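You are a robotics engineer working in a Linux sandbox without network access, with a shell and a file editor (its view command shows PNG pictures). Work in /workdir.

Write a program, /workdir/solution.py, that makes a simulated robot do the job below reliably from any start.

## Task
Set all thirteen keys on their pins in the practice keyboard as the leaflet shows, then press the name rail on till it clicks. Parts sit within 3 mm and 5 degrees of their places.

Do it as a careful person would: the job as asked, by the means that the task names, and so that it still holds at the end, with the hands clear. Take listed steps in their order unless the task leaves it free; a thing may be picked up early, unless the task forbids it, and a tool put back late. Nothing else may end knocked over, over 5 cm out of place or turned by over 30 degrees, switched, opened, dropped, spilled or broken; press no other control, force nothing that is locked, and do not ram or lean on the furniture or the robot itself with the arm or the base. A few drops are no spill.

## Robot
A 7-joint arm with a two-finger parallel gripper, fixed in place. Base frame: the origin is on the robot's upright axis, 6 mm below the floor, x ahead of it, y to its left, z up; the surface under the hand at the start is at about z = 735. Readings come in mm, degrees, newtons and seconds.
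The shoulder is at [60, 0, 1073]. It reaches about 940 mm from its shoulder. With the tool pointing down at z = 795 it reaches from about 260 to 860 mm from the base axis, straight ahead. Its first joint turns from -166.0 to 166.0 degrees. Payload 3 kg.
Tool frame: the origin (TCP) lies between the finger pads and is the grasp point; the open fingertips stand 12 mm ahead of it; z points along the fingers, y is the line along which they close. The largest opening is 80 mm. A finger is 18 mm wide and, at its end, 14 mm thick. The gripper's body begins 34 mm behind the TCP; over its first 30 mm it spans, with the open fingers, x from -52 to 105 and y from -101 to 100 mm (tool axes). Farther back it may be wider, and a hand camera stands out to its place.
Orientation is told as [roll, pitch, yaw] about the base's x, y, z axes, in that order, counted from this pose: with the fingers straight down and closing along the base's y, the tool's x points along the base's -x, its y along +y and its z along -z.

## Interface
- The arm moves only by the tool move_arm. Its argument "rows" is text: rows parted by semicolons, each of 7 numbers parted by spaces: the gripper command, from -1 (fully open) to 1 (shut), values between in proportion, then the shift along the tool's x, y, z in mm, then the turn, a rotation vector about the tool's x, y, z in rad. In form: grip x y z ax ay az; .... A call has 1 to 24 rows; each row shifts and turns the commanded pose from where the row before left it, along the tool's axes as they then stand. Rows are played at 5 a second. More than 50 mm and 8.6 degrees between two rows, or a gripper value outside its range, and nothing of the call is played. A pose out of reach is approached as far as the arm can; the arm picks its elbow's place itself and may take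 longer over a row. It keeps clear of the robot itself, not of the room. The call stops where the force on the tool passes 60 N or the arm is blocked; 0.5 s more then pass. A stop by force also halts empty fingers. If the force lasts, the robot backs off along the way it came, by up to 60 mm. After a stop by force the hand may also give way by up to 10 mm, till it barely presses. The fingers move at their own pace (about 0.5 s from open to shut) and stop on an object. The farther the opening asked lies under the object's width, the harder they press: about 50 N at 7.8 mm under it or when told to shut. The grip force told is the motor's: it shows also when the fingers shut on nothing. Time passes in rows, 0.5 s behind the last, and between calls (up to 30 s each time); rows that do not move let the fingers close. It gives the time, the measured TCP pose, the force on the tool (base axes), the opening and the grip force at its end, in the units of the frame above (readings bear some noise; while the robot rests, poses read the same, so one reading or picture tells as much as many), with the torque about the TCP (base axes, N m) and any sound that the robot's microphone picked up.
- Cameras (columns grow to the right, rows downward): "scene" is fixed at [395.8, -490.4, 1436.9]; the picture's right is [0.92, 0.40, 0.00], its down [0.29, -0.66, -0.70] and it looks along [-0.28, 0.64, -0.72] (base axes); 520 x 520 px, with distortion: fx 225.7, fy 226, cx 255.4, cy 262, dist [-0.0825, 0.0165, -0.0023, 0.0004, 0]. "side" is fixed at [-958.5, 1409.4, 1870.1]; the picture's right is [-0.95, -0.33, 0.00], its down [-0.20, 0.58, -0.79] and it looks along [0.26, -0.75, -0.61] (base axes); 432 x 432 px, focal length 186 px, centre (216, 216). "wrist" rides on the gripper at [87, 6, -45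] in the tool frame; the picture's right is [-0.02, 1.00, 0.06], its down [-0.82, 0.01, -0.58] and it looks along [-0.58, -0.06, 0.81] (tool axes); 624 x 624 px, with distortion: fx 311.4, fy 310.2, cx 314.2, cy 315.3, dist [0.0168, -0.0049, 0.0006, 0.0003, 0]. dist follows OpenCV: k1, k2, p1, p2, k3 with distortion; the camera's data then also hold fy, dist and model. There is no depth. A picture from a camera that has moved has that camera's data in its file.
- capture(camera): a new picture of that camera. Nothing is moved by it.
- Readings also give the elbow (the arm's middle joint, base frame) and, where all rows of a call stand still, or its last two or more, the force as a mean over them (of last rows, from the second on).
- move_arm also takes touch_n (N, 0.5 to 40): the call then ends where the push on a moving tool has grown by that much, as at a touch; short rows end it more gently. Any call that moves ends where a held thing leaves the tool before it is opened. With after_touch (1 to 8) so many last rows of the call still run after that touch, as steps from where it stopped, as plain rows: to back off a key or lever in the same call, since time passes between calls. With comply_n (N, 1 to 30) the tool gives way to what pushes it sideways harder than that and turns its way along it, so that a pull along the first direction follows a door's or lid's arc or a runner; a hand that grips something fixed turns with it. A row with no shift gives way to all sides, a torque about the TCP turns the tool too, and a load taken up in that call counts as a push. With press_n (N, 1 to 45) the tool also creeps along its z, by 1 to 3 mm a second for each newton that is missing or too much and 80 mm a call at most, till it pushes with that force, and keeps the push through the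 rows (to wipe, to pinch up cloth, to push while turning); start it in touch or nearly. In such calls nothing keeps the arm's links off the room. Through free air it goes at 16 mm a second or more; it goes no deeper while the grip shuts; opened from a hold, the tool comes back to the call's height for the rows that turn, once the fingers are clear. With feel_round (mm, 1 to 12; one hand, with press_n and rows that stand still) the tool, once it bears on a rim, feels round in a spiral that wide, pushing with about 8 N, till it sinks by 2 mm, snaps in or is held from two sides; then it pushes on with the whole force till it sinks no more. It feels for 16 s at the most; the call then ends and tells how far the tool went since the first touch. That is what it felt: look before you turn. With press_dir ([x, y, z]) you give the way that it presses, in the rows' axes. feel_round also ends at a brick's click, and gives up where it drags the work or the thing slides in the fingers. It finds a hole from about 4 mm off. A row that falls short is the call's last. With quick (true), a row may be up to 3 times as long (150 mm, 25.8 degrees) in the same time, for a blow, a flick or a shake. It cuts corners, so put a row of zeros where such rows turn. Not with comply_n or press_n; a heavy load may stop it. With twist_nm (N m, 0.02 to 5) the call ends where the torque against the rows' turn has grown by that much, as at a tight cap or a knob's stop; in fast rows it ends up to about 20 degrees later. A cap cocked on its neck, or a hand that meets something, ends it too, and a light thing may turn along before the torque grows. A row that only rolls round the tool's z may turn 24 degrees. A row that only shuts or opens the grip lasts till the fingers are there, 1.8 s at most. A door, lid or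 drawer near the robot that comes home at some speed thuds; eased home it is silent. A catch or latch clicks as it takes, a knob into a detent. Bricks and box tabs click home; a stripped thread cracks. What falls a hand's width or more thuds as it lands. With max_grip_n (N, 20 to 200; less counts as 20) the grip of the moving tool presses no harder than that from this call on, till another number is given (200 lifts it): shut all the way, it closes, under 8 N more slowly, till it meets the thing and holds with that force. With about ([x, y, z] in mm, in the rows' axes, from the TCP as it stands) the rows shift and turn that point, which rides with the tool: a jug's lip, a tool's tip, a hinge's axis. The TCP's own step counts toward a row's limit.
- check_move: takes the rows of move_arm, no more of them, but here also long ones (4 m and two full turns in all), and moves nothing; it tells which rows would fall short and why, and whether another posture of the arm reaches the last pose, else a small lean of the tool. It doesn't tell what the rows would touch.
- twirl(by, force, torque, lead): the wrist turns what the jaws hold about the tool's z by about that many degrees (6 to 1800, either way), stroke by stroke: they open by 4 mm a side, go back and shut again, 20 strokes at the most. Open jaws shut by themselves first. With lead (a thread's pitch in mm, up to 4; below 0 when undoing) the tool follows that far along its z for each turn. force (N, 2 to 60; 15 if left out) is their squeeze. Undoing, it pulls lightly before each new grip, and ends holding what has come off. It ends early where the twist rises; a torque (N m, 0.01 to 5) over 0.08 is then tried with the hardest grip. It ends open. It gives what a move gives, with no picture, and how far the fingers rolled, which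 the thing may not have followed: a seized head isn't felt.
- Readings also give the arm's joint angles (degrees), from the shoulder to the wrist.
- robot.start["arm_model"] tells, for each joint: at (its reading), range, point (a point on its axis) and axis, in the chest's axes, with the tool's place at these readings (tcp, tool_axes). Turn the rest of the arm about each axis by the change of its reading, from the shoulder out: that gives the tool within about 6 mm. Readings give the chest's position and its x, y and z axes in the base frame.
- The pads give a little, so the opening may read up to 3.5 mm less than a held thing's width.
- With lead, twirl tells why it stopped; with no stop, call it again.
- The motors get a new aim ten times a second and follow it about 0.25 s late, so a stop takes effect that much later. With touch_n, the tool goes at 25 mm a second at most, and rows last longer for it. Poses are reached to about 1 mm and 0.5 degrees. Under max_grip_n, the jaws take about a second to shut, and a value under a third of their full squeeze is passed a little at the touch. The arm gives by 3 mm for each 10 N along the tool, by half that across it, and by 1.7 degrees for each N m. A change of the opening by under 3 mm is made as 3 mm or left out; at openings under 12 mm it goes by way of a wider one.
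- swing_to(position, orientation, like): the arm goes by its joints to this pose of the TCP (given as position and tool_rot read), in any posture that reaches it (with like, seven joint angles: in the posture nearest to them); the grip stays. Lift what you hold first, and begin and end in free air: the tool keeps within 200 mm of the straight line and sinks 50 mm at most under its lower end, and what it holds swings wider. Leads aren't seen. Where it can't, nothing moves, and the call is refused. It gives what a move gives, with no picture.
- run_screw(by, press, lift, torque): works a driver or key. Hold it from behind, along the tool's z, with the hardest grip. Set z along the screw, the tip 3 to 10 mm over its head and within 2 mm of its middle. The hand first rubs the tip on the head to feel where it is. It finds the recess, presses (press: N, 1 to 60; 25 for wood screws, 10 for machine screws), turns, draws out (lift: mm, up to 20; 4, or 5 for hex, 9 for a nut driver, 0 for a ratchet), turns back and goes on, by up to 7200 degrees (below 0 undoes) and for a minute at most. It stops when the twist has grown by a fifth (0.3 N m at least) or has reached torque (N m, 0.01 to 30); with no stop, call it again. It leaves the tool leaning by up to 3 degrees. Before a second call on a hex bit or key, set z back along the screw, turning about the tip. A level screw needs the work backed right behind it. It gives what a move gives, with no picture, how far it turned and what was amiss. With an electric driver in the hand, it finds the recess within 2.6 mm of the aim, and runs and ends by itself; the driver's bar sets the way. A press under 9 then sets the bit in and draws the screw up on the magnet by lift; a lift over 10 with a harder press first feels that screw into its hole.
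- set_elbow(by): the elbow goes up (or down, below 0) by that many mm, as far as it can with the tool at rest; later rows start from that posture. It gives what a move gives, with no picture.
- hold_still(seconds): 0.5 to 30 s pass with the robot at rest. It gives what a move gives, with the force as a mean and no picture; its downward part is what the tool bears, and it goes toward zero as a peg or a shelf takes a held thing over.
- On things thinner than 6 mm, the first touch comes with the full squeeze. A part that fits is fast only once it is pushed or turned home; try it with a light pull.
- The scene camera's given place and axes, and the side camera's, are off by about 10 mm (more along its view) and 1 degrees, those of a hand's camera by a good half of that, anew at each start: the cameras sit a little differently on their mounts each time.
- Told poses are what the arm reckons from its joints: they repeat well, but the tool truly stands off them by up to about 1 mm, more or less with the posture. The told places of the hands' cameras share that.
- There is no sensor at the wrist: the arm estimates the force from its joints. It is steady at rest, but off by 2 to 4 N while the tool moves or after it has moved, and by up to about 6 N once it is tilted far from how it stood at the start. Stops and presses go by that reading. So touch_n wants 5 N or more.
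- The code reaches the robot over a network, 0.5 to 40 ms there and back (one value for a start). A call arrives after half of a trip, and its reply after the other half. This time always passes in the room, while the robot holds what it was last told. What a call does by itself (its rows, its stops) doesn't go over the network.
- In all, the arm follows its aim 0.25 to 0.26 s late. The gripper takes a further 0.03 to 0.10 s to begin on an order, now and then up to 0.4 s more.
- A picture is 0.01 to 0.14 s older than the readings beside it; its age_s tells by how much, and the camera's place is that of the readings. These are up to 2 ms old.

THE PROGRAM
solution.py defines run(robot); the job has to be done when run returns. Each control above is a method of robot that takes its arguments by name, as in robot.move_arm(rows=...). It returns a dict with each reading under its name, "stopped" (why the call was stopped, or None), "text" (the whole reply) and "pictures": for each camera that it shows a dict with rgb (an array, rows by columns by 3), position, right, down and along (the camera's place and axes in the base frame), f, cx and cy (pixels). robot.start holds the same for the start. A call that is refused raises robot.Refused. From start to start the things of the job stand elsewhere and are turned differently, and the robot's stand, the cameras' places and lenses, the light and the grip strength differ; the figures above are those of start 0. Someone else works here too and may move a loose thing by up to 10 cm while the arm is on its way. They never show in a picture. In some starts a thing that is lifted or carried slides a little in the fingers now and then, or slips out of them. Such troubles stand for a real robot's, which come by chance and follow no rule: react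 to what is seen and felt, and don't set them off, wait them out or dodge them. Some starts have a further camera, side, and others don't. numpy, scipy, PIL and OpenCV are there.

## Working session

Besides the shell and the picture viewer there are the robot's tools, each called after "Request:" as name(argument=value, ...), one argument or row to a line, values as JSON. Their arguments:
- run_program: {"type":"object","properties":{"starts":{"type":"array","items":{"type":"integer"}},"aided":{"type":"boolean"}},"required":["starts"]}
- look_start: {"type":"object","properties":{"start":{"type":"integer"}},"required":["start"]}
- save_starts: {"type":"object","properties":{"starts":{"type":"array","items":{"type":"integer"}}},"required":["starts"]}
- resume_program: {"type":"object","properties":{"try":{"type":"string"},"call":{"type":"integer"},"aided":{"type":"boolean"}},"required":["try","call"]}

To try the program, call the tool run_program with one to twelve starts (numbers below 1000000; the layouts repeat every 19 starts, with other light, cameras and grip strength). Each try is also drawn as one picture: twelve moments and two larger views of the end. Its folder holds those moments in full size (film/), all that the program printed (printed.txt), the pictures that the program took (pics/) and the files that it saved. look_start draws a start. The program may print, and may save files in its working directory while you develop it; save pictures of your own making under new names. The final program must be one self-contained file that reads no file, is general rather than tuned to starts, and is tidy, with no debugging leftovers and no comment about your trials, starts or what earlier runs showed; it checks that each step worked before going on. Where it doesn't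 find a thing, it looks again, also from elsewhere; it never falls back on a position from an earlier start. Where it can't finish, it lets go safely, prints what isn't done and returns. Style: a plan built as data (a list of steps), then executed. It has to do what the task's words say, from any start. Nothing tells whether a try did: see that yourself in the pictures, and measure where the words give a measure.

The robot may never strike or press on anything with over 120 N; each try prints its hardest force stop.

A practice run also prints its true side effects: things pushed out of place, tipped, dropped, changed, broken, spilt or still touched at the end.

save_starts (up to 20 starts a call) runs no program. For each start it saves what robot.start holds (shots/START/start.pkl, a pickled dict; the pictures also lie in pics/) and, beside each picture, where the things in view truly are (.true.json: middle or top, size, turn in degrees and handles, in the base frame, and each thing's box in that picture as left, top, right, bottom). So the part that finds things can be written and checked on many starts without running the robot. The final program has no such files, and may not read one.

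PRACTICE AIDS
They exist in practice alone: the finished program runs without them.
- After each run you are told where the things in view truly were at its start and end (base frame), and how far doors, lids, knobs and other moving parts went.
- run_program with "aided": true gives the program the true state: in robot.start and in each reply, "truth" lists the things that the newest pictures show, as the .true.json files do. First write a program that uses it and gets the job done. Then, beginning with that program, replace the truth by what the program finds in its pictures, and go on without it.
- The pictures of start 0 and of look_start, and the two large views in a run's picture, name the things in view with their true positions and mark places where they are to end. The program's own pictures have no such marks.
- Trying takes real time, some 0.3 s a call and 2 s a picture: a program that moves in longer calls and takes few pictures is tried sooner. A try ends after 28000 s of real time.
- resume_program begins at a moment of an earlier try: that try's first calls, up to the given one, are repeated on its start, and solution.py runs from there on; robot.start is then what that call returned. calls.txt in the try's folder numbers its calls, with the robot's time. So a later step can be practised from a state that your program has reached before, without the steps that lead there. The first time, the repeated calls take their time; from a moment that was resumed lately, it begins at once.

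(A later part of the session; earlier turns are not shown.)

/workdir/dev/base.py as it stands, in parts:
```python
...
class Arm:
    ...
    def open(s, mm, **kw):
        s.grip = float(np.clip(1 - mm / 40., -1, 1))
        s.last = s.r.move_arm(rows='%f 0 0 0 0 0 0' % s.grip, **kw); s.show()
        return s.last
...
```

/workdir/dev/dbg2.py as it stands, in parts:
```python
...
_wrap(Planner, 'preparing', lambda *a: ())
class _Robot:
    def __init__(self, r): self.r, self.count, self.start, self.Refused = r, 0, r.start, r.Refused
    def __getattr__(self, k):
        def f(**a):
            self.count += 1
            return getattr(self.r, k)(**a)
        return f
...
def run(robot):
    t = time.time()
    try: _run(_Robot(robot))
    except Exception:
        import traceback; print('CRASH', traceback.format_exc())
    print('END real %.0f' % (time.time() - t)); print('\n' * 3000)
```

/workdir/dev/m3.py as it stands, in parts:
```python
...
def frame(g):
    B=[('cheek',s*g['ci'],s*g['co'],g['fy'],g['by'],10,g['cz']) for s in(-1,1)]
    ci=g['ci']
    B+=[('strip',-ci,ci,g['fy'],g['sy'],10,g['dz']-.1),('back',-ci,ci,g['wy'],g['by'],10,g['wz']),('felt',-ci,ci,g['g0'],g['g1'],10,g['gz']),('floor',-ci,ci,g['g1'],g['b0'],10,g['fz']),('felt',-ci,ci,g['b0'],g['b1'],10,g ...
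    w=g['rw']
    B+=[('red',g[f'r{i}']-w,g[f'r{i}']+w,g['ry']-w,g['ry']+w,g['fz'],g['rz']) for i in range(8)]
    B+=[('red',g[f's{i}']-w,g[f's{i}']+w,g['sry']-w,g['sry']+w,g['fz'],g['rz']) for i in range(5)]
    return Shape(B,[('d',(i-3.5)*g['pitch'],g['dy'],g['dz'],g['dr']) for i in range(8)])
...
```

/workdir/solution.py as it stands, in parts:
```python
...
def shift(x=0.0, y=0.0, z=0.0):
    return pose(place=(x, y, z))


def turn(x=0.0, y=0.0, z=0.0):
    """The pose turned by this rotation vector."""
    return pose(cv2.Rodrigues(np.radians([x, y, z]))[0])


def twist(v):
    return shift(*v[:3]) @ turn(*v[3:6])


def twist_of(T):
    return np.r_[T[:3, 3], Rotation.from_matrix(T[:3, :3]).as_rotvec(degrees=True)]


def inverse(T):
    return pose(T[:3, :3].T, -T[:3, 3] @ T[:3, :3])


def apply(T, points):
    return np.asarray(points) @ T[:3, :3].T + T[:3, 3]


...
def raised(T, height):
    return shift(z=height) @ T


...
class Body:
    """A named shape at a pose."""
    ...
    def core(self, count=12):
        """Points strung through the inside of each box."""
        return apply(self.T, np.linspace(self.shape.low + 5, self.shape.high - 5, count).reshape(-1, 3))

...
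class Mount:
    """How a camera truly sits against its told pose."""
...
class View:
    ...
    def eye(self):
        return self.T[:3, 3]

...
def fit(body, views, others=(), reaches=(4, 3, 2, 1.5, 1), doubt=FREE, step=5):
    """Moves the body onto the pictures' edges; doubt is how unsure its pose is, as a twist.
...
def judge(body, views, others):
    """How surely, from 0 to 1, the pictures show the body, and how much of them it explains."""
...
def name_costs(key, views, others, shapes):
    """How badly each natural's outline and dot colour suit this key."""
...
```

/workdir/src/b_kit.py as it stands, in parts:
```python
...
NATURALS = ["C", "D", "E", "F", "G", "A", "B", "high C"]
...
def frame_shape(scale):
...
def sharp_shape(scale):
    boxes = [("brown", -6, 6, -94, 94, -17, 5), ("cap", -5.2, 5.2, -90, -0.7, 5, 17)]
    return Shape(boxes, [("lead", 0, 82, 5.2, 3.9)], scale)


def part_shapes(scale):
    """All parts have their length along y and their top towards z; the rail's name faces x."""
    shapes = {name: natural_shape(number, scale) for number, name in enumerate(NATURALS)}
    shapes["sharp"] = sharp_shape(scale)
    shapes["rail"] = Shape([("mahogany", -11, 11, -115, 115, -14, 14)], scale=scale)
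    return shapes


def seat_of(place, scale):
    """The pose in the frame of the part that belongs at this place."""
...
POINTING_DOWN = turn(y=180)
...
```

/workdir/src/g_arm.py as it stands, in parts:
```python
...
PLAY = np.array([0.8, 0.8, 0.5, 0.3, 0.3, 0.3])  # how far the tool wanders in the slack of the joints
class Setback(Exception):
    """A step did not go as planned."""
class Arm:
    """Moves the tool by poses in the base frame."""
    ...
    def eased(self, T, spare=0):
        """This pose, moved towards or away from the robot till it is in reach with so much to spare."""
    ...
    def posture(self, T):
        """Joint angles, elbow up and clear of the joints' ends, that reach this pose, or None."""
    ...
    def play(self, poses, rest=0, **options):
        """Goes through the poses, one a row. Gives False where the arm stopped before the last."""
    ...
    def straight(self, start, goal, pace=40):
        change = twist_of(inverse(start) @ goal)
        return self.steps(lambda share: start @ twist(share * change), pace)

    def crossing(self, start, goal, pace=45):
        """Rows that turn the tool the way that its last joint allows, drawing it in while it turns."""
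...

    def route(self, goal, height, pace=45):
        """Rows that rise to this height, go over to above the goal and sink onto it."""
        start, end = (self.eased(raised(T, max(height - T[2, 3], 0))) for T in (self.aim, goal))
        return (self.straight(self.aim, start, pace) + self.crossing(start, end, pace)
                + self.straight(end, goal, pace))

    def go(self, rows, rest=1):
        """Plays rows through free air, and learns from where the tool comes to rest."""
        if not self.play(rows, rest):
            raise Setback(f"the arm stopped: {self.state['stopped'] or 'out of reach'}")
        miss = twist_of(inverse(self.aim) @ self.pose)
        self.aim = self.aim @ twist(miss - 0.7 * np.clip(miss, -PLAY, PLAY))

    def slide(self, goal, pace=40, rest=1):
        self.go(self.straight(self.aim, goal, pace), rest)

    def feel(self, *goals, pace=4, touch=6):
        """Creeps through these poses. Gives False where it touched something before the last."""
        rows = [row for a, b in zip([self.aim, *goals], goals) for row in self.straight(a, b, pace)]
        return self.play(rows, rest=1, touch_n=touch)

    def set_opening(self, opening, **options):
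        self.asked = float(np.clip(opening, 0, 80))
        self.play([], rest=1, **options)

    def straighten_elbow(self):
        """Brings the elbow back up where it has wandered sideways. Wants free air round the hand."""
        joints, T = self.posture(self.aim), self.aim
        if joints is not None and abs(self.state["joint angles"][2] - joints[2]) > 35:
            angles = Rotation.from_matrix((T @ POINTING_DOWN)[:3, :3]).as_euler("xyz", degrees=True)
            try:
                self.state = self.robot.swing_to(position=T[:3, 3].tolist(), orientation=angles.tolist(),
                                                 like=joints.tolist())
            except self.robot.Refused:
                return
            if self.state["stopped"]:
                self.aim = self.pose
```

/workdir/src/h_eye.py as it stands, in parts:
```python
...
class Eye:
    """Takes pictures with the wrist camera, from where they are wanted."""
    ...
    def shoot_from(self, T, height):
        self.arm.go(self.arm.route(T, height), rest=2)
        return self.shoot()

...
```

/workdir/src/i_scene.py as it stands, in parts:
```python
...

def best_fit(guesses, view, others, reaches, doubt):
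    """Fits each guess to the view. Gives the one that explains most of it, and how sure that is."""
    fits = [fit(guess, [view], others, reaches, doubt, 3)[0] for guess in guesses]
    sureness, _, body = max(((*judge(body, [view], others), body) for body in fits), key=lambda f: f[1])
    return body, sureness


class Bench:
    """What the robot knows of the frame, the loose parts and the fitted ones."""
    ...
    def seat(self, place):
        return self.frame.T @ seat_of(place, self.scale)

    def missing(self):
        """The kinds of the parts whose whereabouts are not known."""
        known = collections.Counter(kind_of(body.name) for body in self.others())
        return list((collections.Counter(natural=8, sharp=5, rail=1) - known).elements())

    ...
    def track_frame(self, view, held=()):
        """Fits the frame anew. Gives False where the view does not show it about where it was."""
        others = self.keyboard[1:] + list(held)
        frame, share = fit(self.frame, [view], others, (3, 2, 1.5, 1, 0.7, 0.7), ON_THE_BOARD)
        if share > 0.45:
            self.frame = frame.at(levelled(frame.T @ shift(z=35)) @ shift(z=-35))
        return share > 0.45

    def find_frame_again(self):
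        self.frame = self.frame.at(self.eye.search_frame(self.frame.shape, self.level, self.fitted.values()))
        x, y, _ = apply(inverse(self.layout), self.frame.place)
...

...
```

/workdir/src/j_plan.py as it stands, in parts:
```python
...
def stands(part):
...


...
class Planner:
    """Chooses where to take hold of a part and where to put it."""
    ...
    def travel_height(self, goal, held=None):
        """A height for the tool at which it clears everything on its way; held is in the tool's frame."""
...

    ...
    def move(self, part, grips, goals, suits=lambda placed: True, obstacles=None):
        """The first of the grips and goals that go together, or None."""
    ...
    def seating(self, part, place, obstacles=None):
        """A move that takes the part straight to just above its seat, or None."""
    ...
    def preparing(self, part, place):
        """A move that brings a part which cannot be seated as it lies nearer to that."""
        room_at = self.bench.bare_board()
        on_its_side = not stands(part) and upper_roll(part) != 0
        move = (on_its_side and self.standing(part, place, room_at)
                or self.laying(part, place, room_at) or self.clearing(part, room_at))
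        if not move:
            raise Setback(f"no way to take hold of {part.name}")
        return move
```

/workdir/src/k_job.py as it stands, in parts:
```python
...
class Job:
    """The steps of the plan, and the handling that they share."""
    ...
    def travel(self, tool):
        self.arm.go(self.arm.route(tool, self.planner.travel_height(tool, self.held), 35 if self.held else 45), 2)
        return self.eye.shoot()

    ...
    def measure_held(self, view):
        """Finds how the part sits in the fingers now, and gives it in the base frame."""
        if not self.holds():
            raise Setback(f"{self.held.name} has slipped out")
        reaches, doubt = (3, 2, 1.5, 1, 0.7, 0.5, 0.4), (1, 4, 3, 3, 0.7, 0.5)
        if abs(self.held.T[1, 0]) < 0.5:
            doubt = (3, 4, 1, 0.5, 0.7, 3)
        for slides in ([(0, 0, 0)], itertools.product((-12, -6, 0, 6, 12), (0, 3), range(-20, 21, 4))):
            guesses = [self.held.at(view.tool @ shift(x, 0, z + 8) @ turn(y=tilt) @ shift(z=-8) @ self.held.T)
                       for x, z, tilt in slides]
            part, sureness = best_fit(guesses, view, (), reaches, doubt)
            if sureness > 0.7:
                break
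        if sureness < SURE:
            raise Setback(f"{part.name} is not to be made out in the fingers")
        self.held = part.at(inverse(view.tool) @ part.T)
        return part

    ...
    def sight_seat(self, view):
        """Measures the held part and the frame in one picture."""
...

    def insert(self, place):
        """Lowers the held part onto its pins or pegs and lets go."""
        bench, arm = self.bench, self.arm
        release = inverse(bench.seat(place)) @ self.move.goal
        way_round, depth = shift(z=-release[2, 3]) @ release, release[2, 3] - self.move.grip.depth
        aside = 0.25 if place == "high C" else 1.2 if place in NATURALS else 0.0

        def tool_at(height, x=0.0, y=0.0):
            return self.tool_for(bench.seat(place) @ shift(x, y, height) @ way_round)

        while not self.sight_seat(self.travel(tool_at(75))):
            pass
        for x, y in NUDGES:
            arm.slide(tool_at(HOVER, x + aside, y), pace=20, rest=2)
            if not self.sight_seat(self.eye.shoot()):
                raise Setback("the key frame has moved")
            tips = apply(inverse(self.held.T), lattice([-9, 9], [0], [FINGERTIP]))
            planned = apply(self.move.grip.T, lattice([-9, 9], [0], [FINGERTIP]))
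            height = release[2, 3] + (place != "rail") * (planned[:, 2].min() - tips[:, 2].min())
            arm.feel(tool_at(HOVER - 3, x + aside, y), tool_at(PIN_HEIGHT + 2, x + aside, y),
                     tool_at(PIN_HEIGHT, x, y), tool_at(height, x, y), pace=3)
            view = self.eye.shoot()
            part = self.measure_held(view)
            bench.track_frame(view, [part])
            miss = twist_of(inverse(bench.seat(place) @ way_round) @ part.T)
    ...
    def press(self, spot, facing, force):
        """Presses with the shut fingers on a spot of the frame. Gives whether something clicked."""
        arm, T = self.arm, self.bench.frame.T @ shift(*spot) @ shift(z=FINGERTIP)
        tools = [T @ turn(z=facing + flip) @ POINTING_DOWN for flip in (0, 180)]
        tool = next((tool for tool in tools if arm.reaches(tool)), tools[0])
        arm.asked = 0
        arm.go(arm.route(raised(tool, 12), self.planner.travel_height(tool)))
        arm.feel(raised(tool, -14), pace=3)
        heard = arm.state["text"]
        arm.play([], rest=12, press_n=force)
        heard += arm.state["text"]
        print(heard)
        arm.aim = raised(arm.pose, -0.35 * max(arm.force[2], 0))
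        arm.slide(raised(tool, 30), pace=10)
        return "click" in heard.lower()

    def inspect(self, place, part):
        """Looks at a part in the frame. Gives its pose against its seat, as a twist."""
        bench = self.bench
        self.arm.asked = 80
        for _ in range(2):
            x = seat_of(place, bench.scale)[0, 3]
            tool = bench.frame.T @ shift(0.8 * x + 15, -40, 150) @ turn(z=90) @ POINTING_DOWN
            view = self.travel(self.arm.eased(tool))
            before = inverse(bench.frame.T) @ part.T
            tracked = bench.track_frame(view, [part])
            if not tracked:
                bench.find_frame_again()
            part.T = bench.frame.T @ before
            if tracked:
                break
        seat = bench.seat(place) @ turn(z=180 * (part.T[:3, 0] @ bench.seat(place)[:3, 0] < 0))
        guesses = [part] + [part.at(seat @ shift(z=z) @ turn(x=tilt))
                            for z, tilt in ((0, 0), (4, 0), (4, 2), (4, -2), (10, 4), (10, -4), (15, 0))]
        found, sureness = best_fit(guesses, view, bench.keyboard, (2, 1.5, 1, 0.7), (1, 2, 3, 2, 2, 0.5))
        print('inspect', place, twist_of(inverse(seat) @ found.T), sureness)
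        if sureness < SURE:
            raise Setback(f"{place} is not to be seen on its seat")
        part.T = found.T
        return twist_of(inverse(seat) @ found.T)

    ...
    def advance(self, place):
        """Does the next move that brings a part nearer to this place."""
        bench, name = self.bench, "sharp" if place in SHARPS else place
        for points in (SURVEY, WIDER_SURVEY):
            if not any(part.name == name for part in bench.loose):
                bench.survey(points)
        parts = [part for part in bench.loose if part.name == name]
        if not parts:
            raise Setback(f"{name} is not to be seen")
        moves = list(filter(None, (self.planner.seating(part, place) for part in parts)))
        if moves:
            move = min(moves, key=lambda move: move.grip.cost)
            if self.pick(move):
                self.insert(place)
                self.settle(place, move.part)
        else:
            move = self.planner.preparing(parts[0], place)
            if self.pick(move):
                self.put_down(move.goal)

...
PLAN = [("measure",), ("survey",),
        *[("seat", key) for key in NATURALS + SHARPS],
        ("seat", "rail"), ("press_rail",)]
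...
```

```bash
cd /workdir && sed -n '1,3p;38,42p' runs/011_start1/calls.txt; python3 - <<'EOF'
s=open('src/b_kit.py').read()
s=s.replace('("cap", -5.2, 5.2, -90, -0.7, 5, 17)','("cap", -5.25, 5.25, -90, -0.3, 5, 16.9)')
open('src/b_kit.py','w').write(s)

s=open('src/g_arm.py').read()
a=s.index('    def route(')
s=s[:a]+'''    def go(self, rows, rest=1):
        """Plays rows through free air, and learns from where the tool comes to rest."""
        if not self.play(rows, rest):
            raise Setback(f"the arm stopped: {self.state['stopped'] or 'out of reach'}")
        miss = twist_of(inverse(self.aim) @ self.pose)
        self.aim = self.aim @ twist(miss - 0.7 * np.clip(miss, -PLAY, PLAY))

    def slide(self, goal, pace=40, rest=1):
        self.go(self.straight(self.aim, goal, pace), rest)

    def travel(self, goal, height, pace=45):
        """Rises to this height, goes over to above the goal and sinks onto it."""
        start, end = (self.eased(raised(T, max(height - T[2, 3], 0))) for T in (self.aim, goal))
        self.go(self.straight(self.aim, start, pace) + self.crossing(start, end, pace))
        self.straighten_elbow()
        self.slide(goal, pace)

    def feel(self, *goals, pace=4, touch=6):
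        """Creeps through these poses. Gives False where it touched something before the last."""
        rows = [row for a, b in zip([self.aim, *goals], goals) for row in self.straight(a, b, pace)]
        return self.play(rows, rest=1, touch_n=touch)

    def set_opening(self, opening):
        self.asked = float(np.clip(opening, 0, 80))
        self.play([], rest=1)

    def straighten_elbow(self):
        """Brings the elbow back up, bit by bit, where it has wandered sideways."""
        now, wanted = np.array(self.state["joint angles"]), self.posture(self.aim)
        if wanted is None or abs(wanted[2] - now[2]) < 10:
            return
        angles = Rotation.from_matrix((self.aim @ POINTING_DOWN)[:3, :3]).as_euler("xyz", degrees=True)
        for like in np.linspace(now, wanted, 2 + int(np.abs(wanted - now).max() / 30))[1:]:
            try:
                self.state = self.robot.swing_to(position=self.aim[:3, 3].tolist(),
                                                 orientation=angles.tolist(), like=like.tolist())
            except self.robot.Refused:
                break
            if self.state["stopped"]:
                self.aim = self.pose
                raise Setback(f"the arm stopped: {self.state['stopped']}")
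        self.go([])
'''
open('src/g_arm.py','w').write(s)

s=open('src/h_eye.py').read()
s=s.replace("self.arm.go(self.arm.route(T, height), rest=2)","self.arm.travel(T, height)")
open('src/h_eye.py','w').write(s)

s=open('src/i_scene.py').read()
s=s.replace('''def best_fit(guesses, view, others, reaches, doubt):
    """Fits each guess to the view. Gives the one that explains most of it, and how sure that is."""
    fits = [fit(guess, [view], others, reaches, doubt, 3)[0] for guess in guesses]
    sureness, _, body = max(((*judge(body, [view], others), body) for body in fits), key=lambda f: f[1])''','''def best_fit(guesses, views, others, reaches, doubt):
    """Fits each guess to the views. Gives the one that explains most of them, and how sure that is."""
    fits = [fit(guess, views, others, reaches, doubt, 3)[0] for guess in guesses]
    sureness, _, body = max(((*judge(body, views, others), body) for body in fits), key=lambda f: f[1])''')
s=s.replace('''    def missing(self):''','''    def in_frame(self, part):
        return (np.abs(apply(inverse(self.frame.T), part.core())) < self.frame.shape.most + [0, 0, 99]).all(1).any()

    def missing(self):''')
open('src/i_scene.py','w').write(s)

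s=open('src/k_job.py').read()
s=s.replace("self.arm.go(self.arm.route(tool, self.planner.travel_height(tool, self.held), 35 if self.held else 45), 2)","self.arm.travel(tool, self.planner.travel_height(tool, self.held), 35 if self.held else 45)")
s=s.replace("arm.go(arm.route(raised(tool, 12), self.planner.travel_height(tool)))","arm.travel(raised(tool, 12), self.planner.travel_height(tool))")
s=s.replace("1.2 if place in NATURALS","0.9 if place in NATURALS")
a=s.index('    def inspect(');b=s.index('        seat = bench.seat(place) @ turn(z=180')
s=s[:a]+'''    def keyboard_views(self, x):
        """Two pictures of the keyboard from either side of this x, with the frame fitted anew."""
        bench, views = self.bench, []
        self.arm.asked = 80
        riders = [(part, inverse(bench.frame.T) @ part.T) for part in bench.loose if bench.in_frame(part)]
        for aside in (-55, 55, -55, 55, -55, 55):
            tool = bench.frame.T @ shift(x + 0.6 * aside, -25, 155) @ turn(z=90 + aside / 4) @ POINTING_DOWN
            views.append(self.travel(self.arm.eased(tool)))
            if not bench.track_frame(views[-1], bench.loose):
                bench.find_frame_again()
                views = []
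            for part, T in riders:
                part.T = bench.frame.T @ T
            if len(views) == 2:
                return views
        raise Setback("the key frame is not to be made out")

    def inspect(self, place, part):
        """Looks at a part in the frame. Gives its pose against its seat, as a twist."""
        bench = self.bench
        views = self.keyboard_views(seat_of(place, bench.scale)[0, 3])
'''+s[b:]
s=s.replace("best_fit(guesses, view, bench.keyboard","best_fit(guesses, views, bench.keyboard").replace("best_fit(guesses, view, ()","best_fit(guesses, [view], ()")
s=s.replace('''        moves = list(filter(None, (self.planner.seating(part, place) for part in parts)))
        if moves:''','''        strays = [part for part in bench.loose if bench.in_frame(part)]
        if strays:
            parts = [max(strays, key=lambda part: part.place[2])]
            place = place if len(strays) == 1 and parts[0].name == name else None
        moves = [move for part in parts if place and (move := self.planner.seating(part, place))]
        if moves:''')
s=s.replace('''            tips = apply(''','''            if abs(twist_of(self.move.grip.T @ self.held.T)[3]) > 10:
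                raise Setback(f"{place} has turned in the fingers")
            tips = apply(''')
s=s.replace('''        while not self.sight_seat(self.travel(tool_at(75))):
            pass
''','''        if not any(self.sight_seat(self.travel(tool_at(75))) for _ in range(3)):
            raise Setback("the key frame is not to be made out")
''')
open('src/k_job.py','w').write(s)
s=open('src/j_plan.py').read()
s=s.replace("on_its_side = not stands(part)","on_its_side = place and not stands(part)")
open('src/j_plan.py','w').write(s)
s=open('dev/dbg2.py').read()
s=s.replace("class _Robot:","""_se = Arm.straighten_elbow
def straighten_elbow(self):
    j = self.state['joint angles']; _se(self)
    if self.state['joint angles'] != j: print('      swing', j, self.state['joint angles'])
Arm.straighten_elbow = straighten_elbow
class _Robot:""")
open('dev/dbg2.py','w').write(s)
EOF
cat > dev/resume.py <<'EOF'
# resume.py runs/NNN_startS CALL [extra files]: builds a solution.py that goes on from that saved state
import sys,base64,subprocess
d=base64.b64encode(open('%s/s%04d.pkl'%(sys.argv[1],int(sys.argv[2])),'rb').read()).decode()
open('/tmp/res.py','w').write('''
import base64
_d = pickle.loads(base64.b64decode("%s"))
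def measure(self):
    d = _d; self.eye.mount.error = d['error']; self.arm.aim = d['aim']; self.arm.asked = d['asked']; self.arm.robot.count = %d
    b = Bench.__new__(Bench); b.eye = self.eye; b.scale = d['scale']; b.frame = Body('frame', frame_shape(b.scale), d['frame']); b.layout = d['layout']; b.level = d['level']; b.grey = d['grey']; b.shapes = part_shapes(b.scale)
    b.loose = []; b.name_costs = {}
    for n, T, c in d['loose']:
        p = Body(n, b.shapes[n], T); b.loose.append(p); b.name_costs[p] = c
    b.fitted = {k: Body(n, b.shapes[n], T) for k, (n, T) in d['fitted'].items()}
    self.bench = b; self.planner = Planner(self.arm, b)
Job.measure = measure
def _ei(self, arm): self.arm, self.mount, self.told = arm, Mount(), _d['told']
Eye.__init__ = _ei
_ri = _Robot.__init__
def _ri2(self, r):
    _ri(self, r); self.start = dict(r.start)
    if 'position' not in self.start: self.start = dict(r.hold_still(seconds=0.5))
    self.start['arm_model'] = _d['model']
_Robot.__init__ = _ri2
PLAN[1:] = PLAN[[s[1:] for s in PLAN].index((_d['place'],)):]
'''%(d,int(sys.argv[2])+1))
subprocess.run(['/workdir/dev/build.sh','dev/dbg.py','dev/dbg2.py','/tmp/res.py']+sys.argv[3:])
EOF
cat > dev/log.sh <<'EOF'
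#!/bin/bash
for r in "$@"; do echo "== $r"; grep -E '^(ADV|PICK|insert|inspect|prep|CRASH|END|Stopp|[A-G]( sharp)?:|high C:|rail:)' $r/printed.txt | cut -c1-190; done
EOF
chmod +x dev/log.sh; python3 dev/resume.py runs/011_start1 243
```

```text
1 2.4 s move_arm
2 2.4 s capture
3 4.7 s move_arm
38 51.7 s capture
39 53.9 s move_arm
40 53.9 s capture
41 68.6 s move_arm
42 68.6 s capture
```

Request:
resume_program(
  try="011_start1",
  call=243,
)

```text
start 1: the program ran to its end; ended at 465 s after 58 calls; force stops 0; side effects: kb sharp4 is still touched; picture: runs/012_start1/film.png
truly, at the start (base frame, mm): key frame middle [308.0, 473.0, 766.0], turned -51.0 degrees; red dot key middle [464.0, 291.0, 743.0], turned -49.0 degrees; orange dot key middle [96.0, 719.0, 743.0], turned -49.0 degrees; yellow dot key middle [179.0, 594.0, 743.0], turned -34.0 degrees; green dot key middle [396.0, 369.0, 743.0], turned 121.0 degrees; teal dot key middle [554.0, 186.0, 743.0], turned -49.0 degrees; blue dot key middle [496.0, 253.0, 743.0], turned -49.0 degrees; purple dot key middle [36.0, 787.0, 743.0], turned -49.0 degrees; wide red dot key middle [127.0, 682.0, 743.0], turned -49.0 degrees; sharp key middle [157.0, 648.0, 749.0], turned -47.0 degrees; sharp key middle [412.0, 310.0, 749.0], turned 137.0 degrees; sharp key middle [66.0, 754.0, 749.0], turned -49.0 degrees; sharp key middle [526.0, 220.0, 749.0], turned -49.0 degrees; sharp key middle [53.0, 482.0, 749.0], turned -139.0 degrees; name rail middle [343.0, 175.0, 746.0], turned 120.0 degrees; keyboard project board middle [270.0, 465.0, 728.0], turned -49.0 degrees
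truly, at the end (base frame, mm): key frame middle [308.0, 473.0, 766.0], turned -51.0 degrees; red dot key middle [264.0, 535.0, 771.0], turned -51.0 degrees; orange dot key middle [277.0, 518.0, 771.0], turned -51.0 degrees; yellow dot key middle [291.0, 501.0, 771.0], turned -51.0 degrees; green dot key middle [305.0, 484.0, 771.0], turned -51.0 degrees; teal dot key middle [319.0, 467.0, 771.0], turned -51.0 degrees; blue dot key middle [333.0, 450.0, 771.0], turned -51.0 degrees; purple dot key middle [346.0, 433.0, 771.0], turned -51.0 degrees; wide red dot key middle [360.0, 417.0, 771.0], turned -51.0 degrees; sharp key middle [157.0, 648.0, 749.0], turned -47.0 degrees; sharp key middle [475.0, 299.0, 749.0], turned -51.0 degrees; sharp key middle [288.0, 544.0, 777.0], turned -51.0 degrees; sharp key middle [516.0, 212.0, 861.0], turned -50.0 degrees; sharp key middle [53.0, 482.0, 749.0], turned -139.0 degrees; name rail middle [343.0, 175.0, 746.0], turned 120.0 degrees; keyboard project board middle [270.0, 465.0, 728.0], turned -49.0 degrees
```

```bash
cd /workdir; dev/log.sh $(ls -d runs/012*); grep swing runs/012*/printed.txt | head
```

```text
== runs/012_start1
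ADVANCE C sharp call 244 view 0
PICK sharp grip [0.0, -40.0, 22.2, -127.3, 127.3, 0.0] w 9.8 d 5.5 cost 0.0 op 18.8 polar [ 92. 729. 770. -51.  -0.  -0.] goal [-67.2, 27.7, 51.2, 0.0, 0.0, -0.1]
insert C sharp [-0.73  6.26  5.4  -1.25 -0.46  0.35] 7.9455586547857
inspect C sharp [-0.7   1.05 -0.69  0.51  0.55  0.56] 0.5846508718280858
ADVANCE D sharp call 271 view 7
PICK sharp grip [0.0, -40.0, 22.2, -127.3, 127.3, 0.0] w 9.8 d 5.5 cost 0.0 op 18.8 polar [ 24. 477. 770.  17.   0.  -0.] goal [-41.2, 27.8, 51.1, 0.0, 0.0, -0.0]
insert D sharp [ -0.35   0.05  -9.06 -18.12  -0.08   0.21] 7.508774539919431
D sharp: D sharp has turned in the fingers
D sharp: the arm stopped: out of reach
D sharp: the arm stopped: out of reach
D sharp: the arm stopped: out of reach
D sharp: the arm stopped: out of reach
Stopped: D sharp could not be seated. Not done: seat D sharp; seat F sharp; seat G sharp; seat A sharp; seat rail; press_rail
END real 116
      swing [122.0, 55.1, -42.4, 79.2, 39.0, 60.7, 32.0] [91.2, 45.6, 0.9, 81.1, -1.1, 53.5, 51.6]
      swing [45.9, 10.3, -21.0, 142.1, 8.4, 28.2, -23.1] [24.3, 9.6, -0.3, 142.2, 0.7, 27.9, -17.6]
      swing [50.2, 17.6, 16.3, 128.8, -8.6, 34.8, 33.9] [67.8, 16.8, -1.0, 129.0, 0.4, 34.4, 27.6]
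```

```bash
cd /workdir && wc -l src/* dev/* && cat src/k_job.py
```

```text
   173 src/a_geo.py
    80 src/b_kit.py
    90 src/c_view.py
   103 src/d_fit.py
   233 src/e_find.py
   185 src/g_arm.py
    89 src/h_eye.py
   141 src/i_scene.py
   196 src/j_plan.py
   278 src/k_job.py
    52 dev/base.py
     3 dev/build.sh
     0 dev/cal0.pkl
    20 dev/dbg.py
    56 dev/dbg2.py
    33 dev/e1.py
    44 dev/e2.py
    11 dev/e3.py
    62 dev/e4.py
    46 dev/lib.py
     2 dev/log.sh
    50 dev/m1.py
    18 dev/m2.py
    67 dev/m3.py
    65 dev/m4.py
    27 dev/m5.py
    13 dev/m6.py
    12 dev/m7.py
    45 dev/meas.py
    13 dev/mont.py
    26 dev/resume.py
    22 dev/survey2.py
    13 dev/t1.py
    14 dev/t2.py
    25 dev/t3.py
    16 dev/t4.py
    15 dev/t5.py
    18 dev/t6.py
  2356 total


# ---------------------------------------------------------------- the job

HOVER = 30.0  # above its seat, a part clears the keyboard at this height
PIN_HEIGHT = 17.5  # and the pins at this one
NUDGES = [(0, 0), (0, 0), (0.6, 0), (-0.6, 0), (0, 0.9), (0, -0.9)]
ATTEMPTS = 5


class Job:
    """The steps of the plan, and the handling that they share."""

    def __init__(self, robot):
        self.arm = Arm(robot)
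        self.eye = Eye(self.arm)
        self.bench = self.planner = None
        self.move = self.held = None  # the move under way, and its part in the tool's frame
        self.trouble_at = None

    # ---- handling

    def travel(self, tool):
        self.arm.travel(tool, self.planner.travel_height(tool, self.held), 35 if self.held else 45)
        return self.eye.shoot()

    def holds(self):
        return -4.5 < self.arm.opening - self.move.grip.width < 2

    def pick(self, move):
        """Looks whether the part still lies as planned for, and if so lifts it."""
        arm, part, name = self.arm, move.part, move.part.name
        on_part, self.trouble_at = inverse(part.T) @ move.tool, part.place
        arm.asked = 80
        view = self.travel(arm.eased(raised(move.tool, 95)))
        if not self.bench.track(part, [view]):
            raise Setback(f"{name} is no longer where it was")
        if name in NATURALS and part.T[2, 2] > 0.8:
            self.bench.identify([part], [view])
        if part.name != name or np.linalg.norm((part.T @ on_part - move.tool)[:3, 3]) > 3:
            return False
        arm.set_opening(move.opening)
        arm.slide(backed_off(part.T @ on_part, 45 if stands(part) else move.grip.depth + 16))
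        if not self.bench.track(part, [self.eye.shoot()]):
            raise Setback(f"{name} is no longer where it was")
        if not arm.feel(part.T @ on_part, pace=5, touch=7):
            raise Setback(f"the hand met something beside {name}")
        arm.set_opening(0)
        self.move = move
        if not self.holds():
            raise Setback(f"the fingers did not close on {name}")
        self.bench.loose.remove(part)
        self.held = part.at(inverse(move.grip.T))
        arm.slide(backed_off(arm.aim, 30), pace=10, rest=0)
        return True

    def measure_held(self, view):
        """Finds how the part sits in the fingers now, and gives it in the base frame."""
        if not self.holds():
            raise Setback(f"{self.held.name} has slipped out")
        reaches, doubt = (3, 2, 1.5, 1, 0.7, 0.5, 0.4), (1, 4, 3, 3, 0.7, 0.5)
        if abs(self.held.T[1, 0]) < 0.5:
            doubt = (3, 4, 1, 0.5, 0.7, 3)
        for slides in ([(0, 0, 0)], itertools.product((-12, -6, 0, 6, 12), (0, 3), range(-20, 21, 4))):
            guesses = [self.held.at(view.tool @ shift(x, 0, z + 8) @ turn(y=tilt) @ shift(z=-8) @ self.held.T)
                       for x, z, tilt in slides]
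            part, sureness = best_fit(guesses, [view], (), reaches, doubt)
            if sureness > 0.7:
                break
        if sureness < SURE:
            raise Setback(f"{part.name} is not to be made out in the fingers")
        self.held = part.at(inverse(view.tool) @ part.T)
        return part

    def tool_for(self, T):
        """The tool's pose that has the held part at this pose."""
        return T @ inverse(self.held.T)

    def let_go(self):
        """Opens the fingers and rises. The part then counts as loose where it was let go."""
        part = self.move.part
        part.T = self.arm.pose @ self.held.T
        self.bench.loose.append(part)
        self.held, self.trouble_at = None, part.place
        self.arm.set_opening(self.move.grip.width + 8)
        self.arm.slide(backed_off(self.arm.aim, 45), pace=15, rest=0)

    def put_down(self, goal):
        self.measure_held(self.travel(self.tool_for(raised(goal, 60))))
        self.arm.slide(self.tool_for(raised(goal, 12)), pace=20)
        self.measure_held(self.eye.shoot())
        self.arm.feel(self.tool_for(raised(goal, 8)), self.tool_for(raised(goal, -1)), pace=2)
        self.let_go()

    def sight_seat(self, view):
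        """Measures the held part and the frame in one picture."""
        if not self.bench.track_frame(view, [self.measure_held(view)]):
            self.bench.find_frame_again()
            return False
        return True

    def insert(self, place):
        """Lowers the held part onto its pins or pegs and lets go."""
        bench, arm = self.bench, self.arm
        release = inverse(bench.seat(place)) @ self.move.goal
        way_round, depth = shift(z=-release[2, 3]) @ release, release[2, 3] - self.move.grip.depth
        aside = 0.25 if place == "high C" else 0.9 if place in NATURALS else 0.0

        def tool_at(height, x=0.0, y=0.0):
            return self.tool_for(bench.seat(place) @ shift(x, y, height) @ way_round)

        if not any(self.sight_seat(self.travel(tool_at(75))) for _ in range(3)):
            raise Setback("the key frame is not to be made out")
        for x, y in NUDGES:
            arm.slide(tool_at(HOVER, x + aside, y), pace=20, rest=2)
            if not self.sight_seat(self.eye.shoot()):
                raise Setback("the key frame has moved")
            if abs(twist_of(self.move.grip.T @ self.held.T)[3]) > 10:
                raise Setback(f"{place} has turned in the fingers")
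            tips = apply(inverse(self.held.T), lattice([-9, 9], [0], [FINGERTIP]))
            planned = apply(self.move.grip.T, lattice([-9, 9], [0], [FINGERTIP]))
            height = release[2, 3] + (place != "rail") * (planned[:, 2].min() - tips[:, 2].min())
            arm.feel(tool_at(HOVER - 3, x + aside, y), tool_at(PIN_HEIGHT + 2, x + aside, y),
                     tool_at(PIN_HEIGHT, x, y), tool_at(height, x, y), pace=3)
            view = self.eye.shoot()
            part = self.measure_held(view)
            bench.track_frame(view, [part])
            miss = twist_of(inverse(bench.seat(place) @ way_round) @ part.T)
            print('insert', place, miss, height)
            if miss[2] < max(height + 2, 8) and abs(miss[3]) < 1.5:
                return self.let_go()
            arm.slide(raised(arm.aim, HOVER), pace=10)
        raise Setback(f"{place} does not go onto its pins")

    def press(self, spot, facing, force):
        """Presses with the shut fingers on a spot of the frame. Gives whether something clicked."""
        arm, T = self.arm, self.bench.frame.T @ shift(*spot) @ shift(z=FINGERTIP)
        tools = [T @ turn(z=facing + flip) @ POINTING_DOWN for flip in (0, 180)]
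        tool = next((tool for tool in tools if arm.reaches(tool)), tools[0])
        arm.asked = 0
        arm.travel(raised(tool, 12), self.planner.travel_height(tool))
        arm.feel(raised(tool, -14), pace=3)
        heard = arm.state["text"]
        arm.play([], rest=12, press_n=force)
        heard += arm.state["text"]
        print(heard)
        arm.aim = raised(arm.pose, -0.35 * max(arm.force[2], 0))
        arm.slide(raised(tool, 30), pace=10)
        return "click" in heard.lower()

    def keyboard_views(self, x):
        """Two pictures of the keyboard from either side of this x, with the frame fitted anew."""
        bench, views = self.bench, []
        self.arm.asked = 80
        riders = [(part, inverse(bench.frame.T) @ part.T) for part in bench.loose if bench.in_frame(part)]
        for aside in (-55, 55, -55, 55, -55, 55):
            tool = bench.frame.T @ shift(x + 0.6 * aside, -25, 155) @ turn(z=90 + aside / 4) @ POINTING_DOWN
            views.append(self.travel(self.arm.eased(tool)))
            if not bench.track_frame(views[-1], bench.loose):
                bench.find_frame_again()
                views = []
            for part, T in riders:
                part.T = bench.frame.T @ T
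            if len(views) == 2:
                return views
        raise Setback("the key frame is not to be made out")

    def inspect(self, place, part):
        """Looks at a part in the frame. Gives its pose against its seat, as a twist."""
        bench = self.bench
        views = self.keyboard_views(seat_of(place, bench.scale)[0, 3])
        seat = bench.seat(place) @ turn(z=180 * (part.T[:3, 0] @ bench.seat(place)[:3, 0] < 0))
        guesses = [part] + [part.at(seat @ shift(z=z) @ turn(x=tilt))
                            for z, tilt in ((0, 0), (4, 0), (4, 2), (4, -2), (10, 4), (10, -4), (15, 0))]
        found, sureness = best_fit(guesses, views, bench.keyboard, (2, 1.5, 1, 0.7), (1, 2, 3, 2, 2, 0.5))
        print('inspect', place, twist_of(inverse(seat) @ found.T), sureness)
        if sureness < SURE:
            raise Setback(f"{place} is not to be seen on its seat")
        part.T = found.T
        return twist_of(inverse(seat) @ found.T)

    def settle(self, place, part):
        """Checks that a part that was let go sits on its seat, and helps it down if it hangs."""
        limits = np.array([1.8, 2.3, 8 if place == "rail" else 2.3, 2 if place == "rail" else 1.2, 4, 1.2])
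        miss = self.inspect(place, part)
        if (np.abs(miss) > limits).any() and (np.abs(miss) < limits + [0, 0, 7, 2, 0, 0]).all():
            top = apply(inverse(self.bench.frame.T) @ part.T, [self.move.grip.T[0, 3], -15, part.shape.most[2]])
            self.press(top, 90, 10)
            miss = self.inspect(place, part)
        if (np.abs(miss) <= limits).all():
            self.bench.loose.remove(part)
            self.bench.fitted[place] = part.at(seat_of(place, self.bench.scale))

    def recover(self):
        """After a setback: puts back what is held, backs off and looks how things lie now."""
        arm = self.arm
        if self.held and self.holds():
            self.put_down(self.move.part.T)
        else:
            if self.held:
                self.held, self.trouble_at = None, arm.pose[:3, 3]
            arm.set_opening(arm.opening + 6)
            arm.slide(arm.eased(raised(arm.aim, 60)), pace=15)
        if self.trouble_at is not None:
            self.bench.search_round(self.trouble_at)

    def advance(self, place):
        """Does the next move that brings a part nearer to this place."""
        bench, name = self.bench, "sharp" if place in SHARPS else place
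        for points in (SURVEY, WIDER_SURVEY):
            if not any(part.name == name for part in bench.loose):
                bench.survey(points)
        parts = [part for part in bench.loose if part.name == name]
        if not parts:
            raise Setback(f"{name} is not to be seen")
        strays = [part for part in bench.loose if bench.in_frame(part)]
        if strays:
            parts = [max(strays, key=lambda part: part.place[2])]
            place = place if len(strays) == 1 and parts[0].name == name else None
        moves = [move for part in parts if place and (move := self.planner.seating(part, place))]
        if moves:
            move = min(moves, key=lambda move: move.grip.cost)
            if self.pick(move):
                self.insert(place)
                self.settle(place, move.part)
        else:
            move = self.planner.preparing(parts[0], place)
            if self.pick(move):
                self.put_down(move.goal)

    # ---- steps

    def measure(self):
        self.bench = Bench(self.eye)
        self.planner = Planner(self.arm, self.bench)

    def survey(self):
        for points in (SURVEY, WIDER_SURVEY):
            if self.bench.missing():
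                self.bench.survey(points)

    def seat(self, place):
        troubled = False
        for _ in range(ATTEMPTS):
            try:
                if troubled:
                    self.recover()
                self.advance(place)
                troubled = False
            except Setback as setback:
                print(f"{place}: {setback}")
                troubled = True
            if place in self.bench.fitted:
                return
        raise Setback(f"{place} could not be seated")

    def press_rail(self):
        top = apply(seat_of("rail", self.bench.scale), [0, 0, self.bench.shapes["rail"].most[2]])
        for x in (0, -100, 100):
            print(self.press(top + [x * self.bench.scale, 0, 4], 90, 45))
            part = self.bench.fitted.pop('rail')
            self.inspect('rail', part.at(self.bench.frame.T @ part.T))
            self.bench.fitted['rail'] = part


PLAN = [("measure",), ("survey",),
        *[("seat", key) for key in NATURALS + SHARPS],
        ("seat", "rail"), ("press_rail",)]


def run(robot):
    job = Job(robot)
    for number, (action, *arguments) in enumerate(PLAN):
        try:
            getattr(job, action)(*arguments)
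        except Setback as setback:
            print(f"Stopped: {setback}. Not done:", "; ".join(" ".join(step) for step in PLAN[number:]))
            return
```

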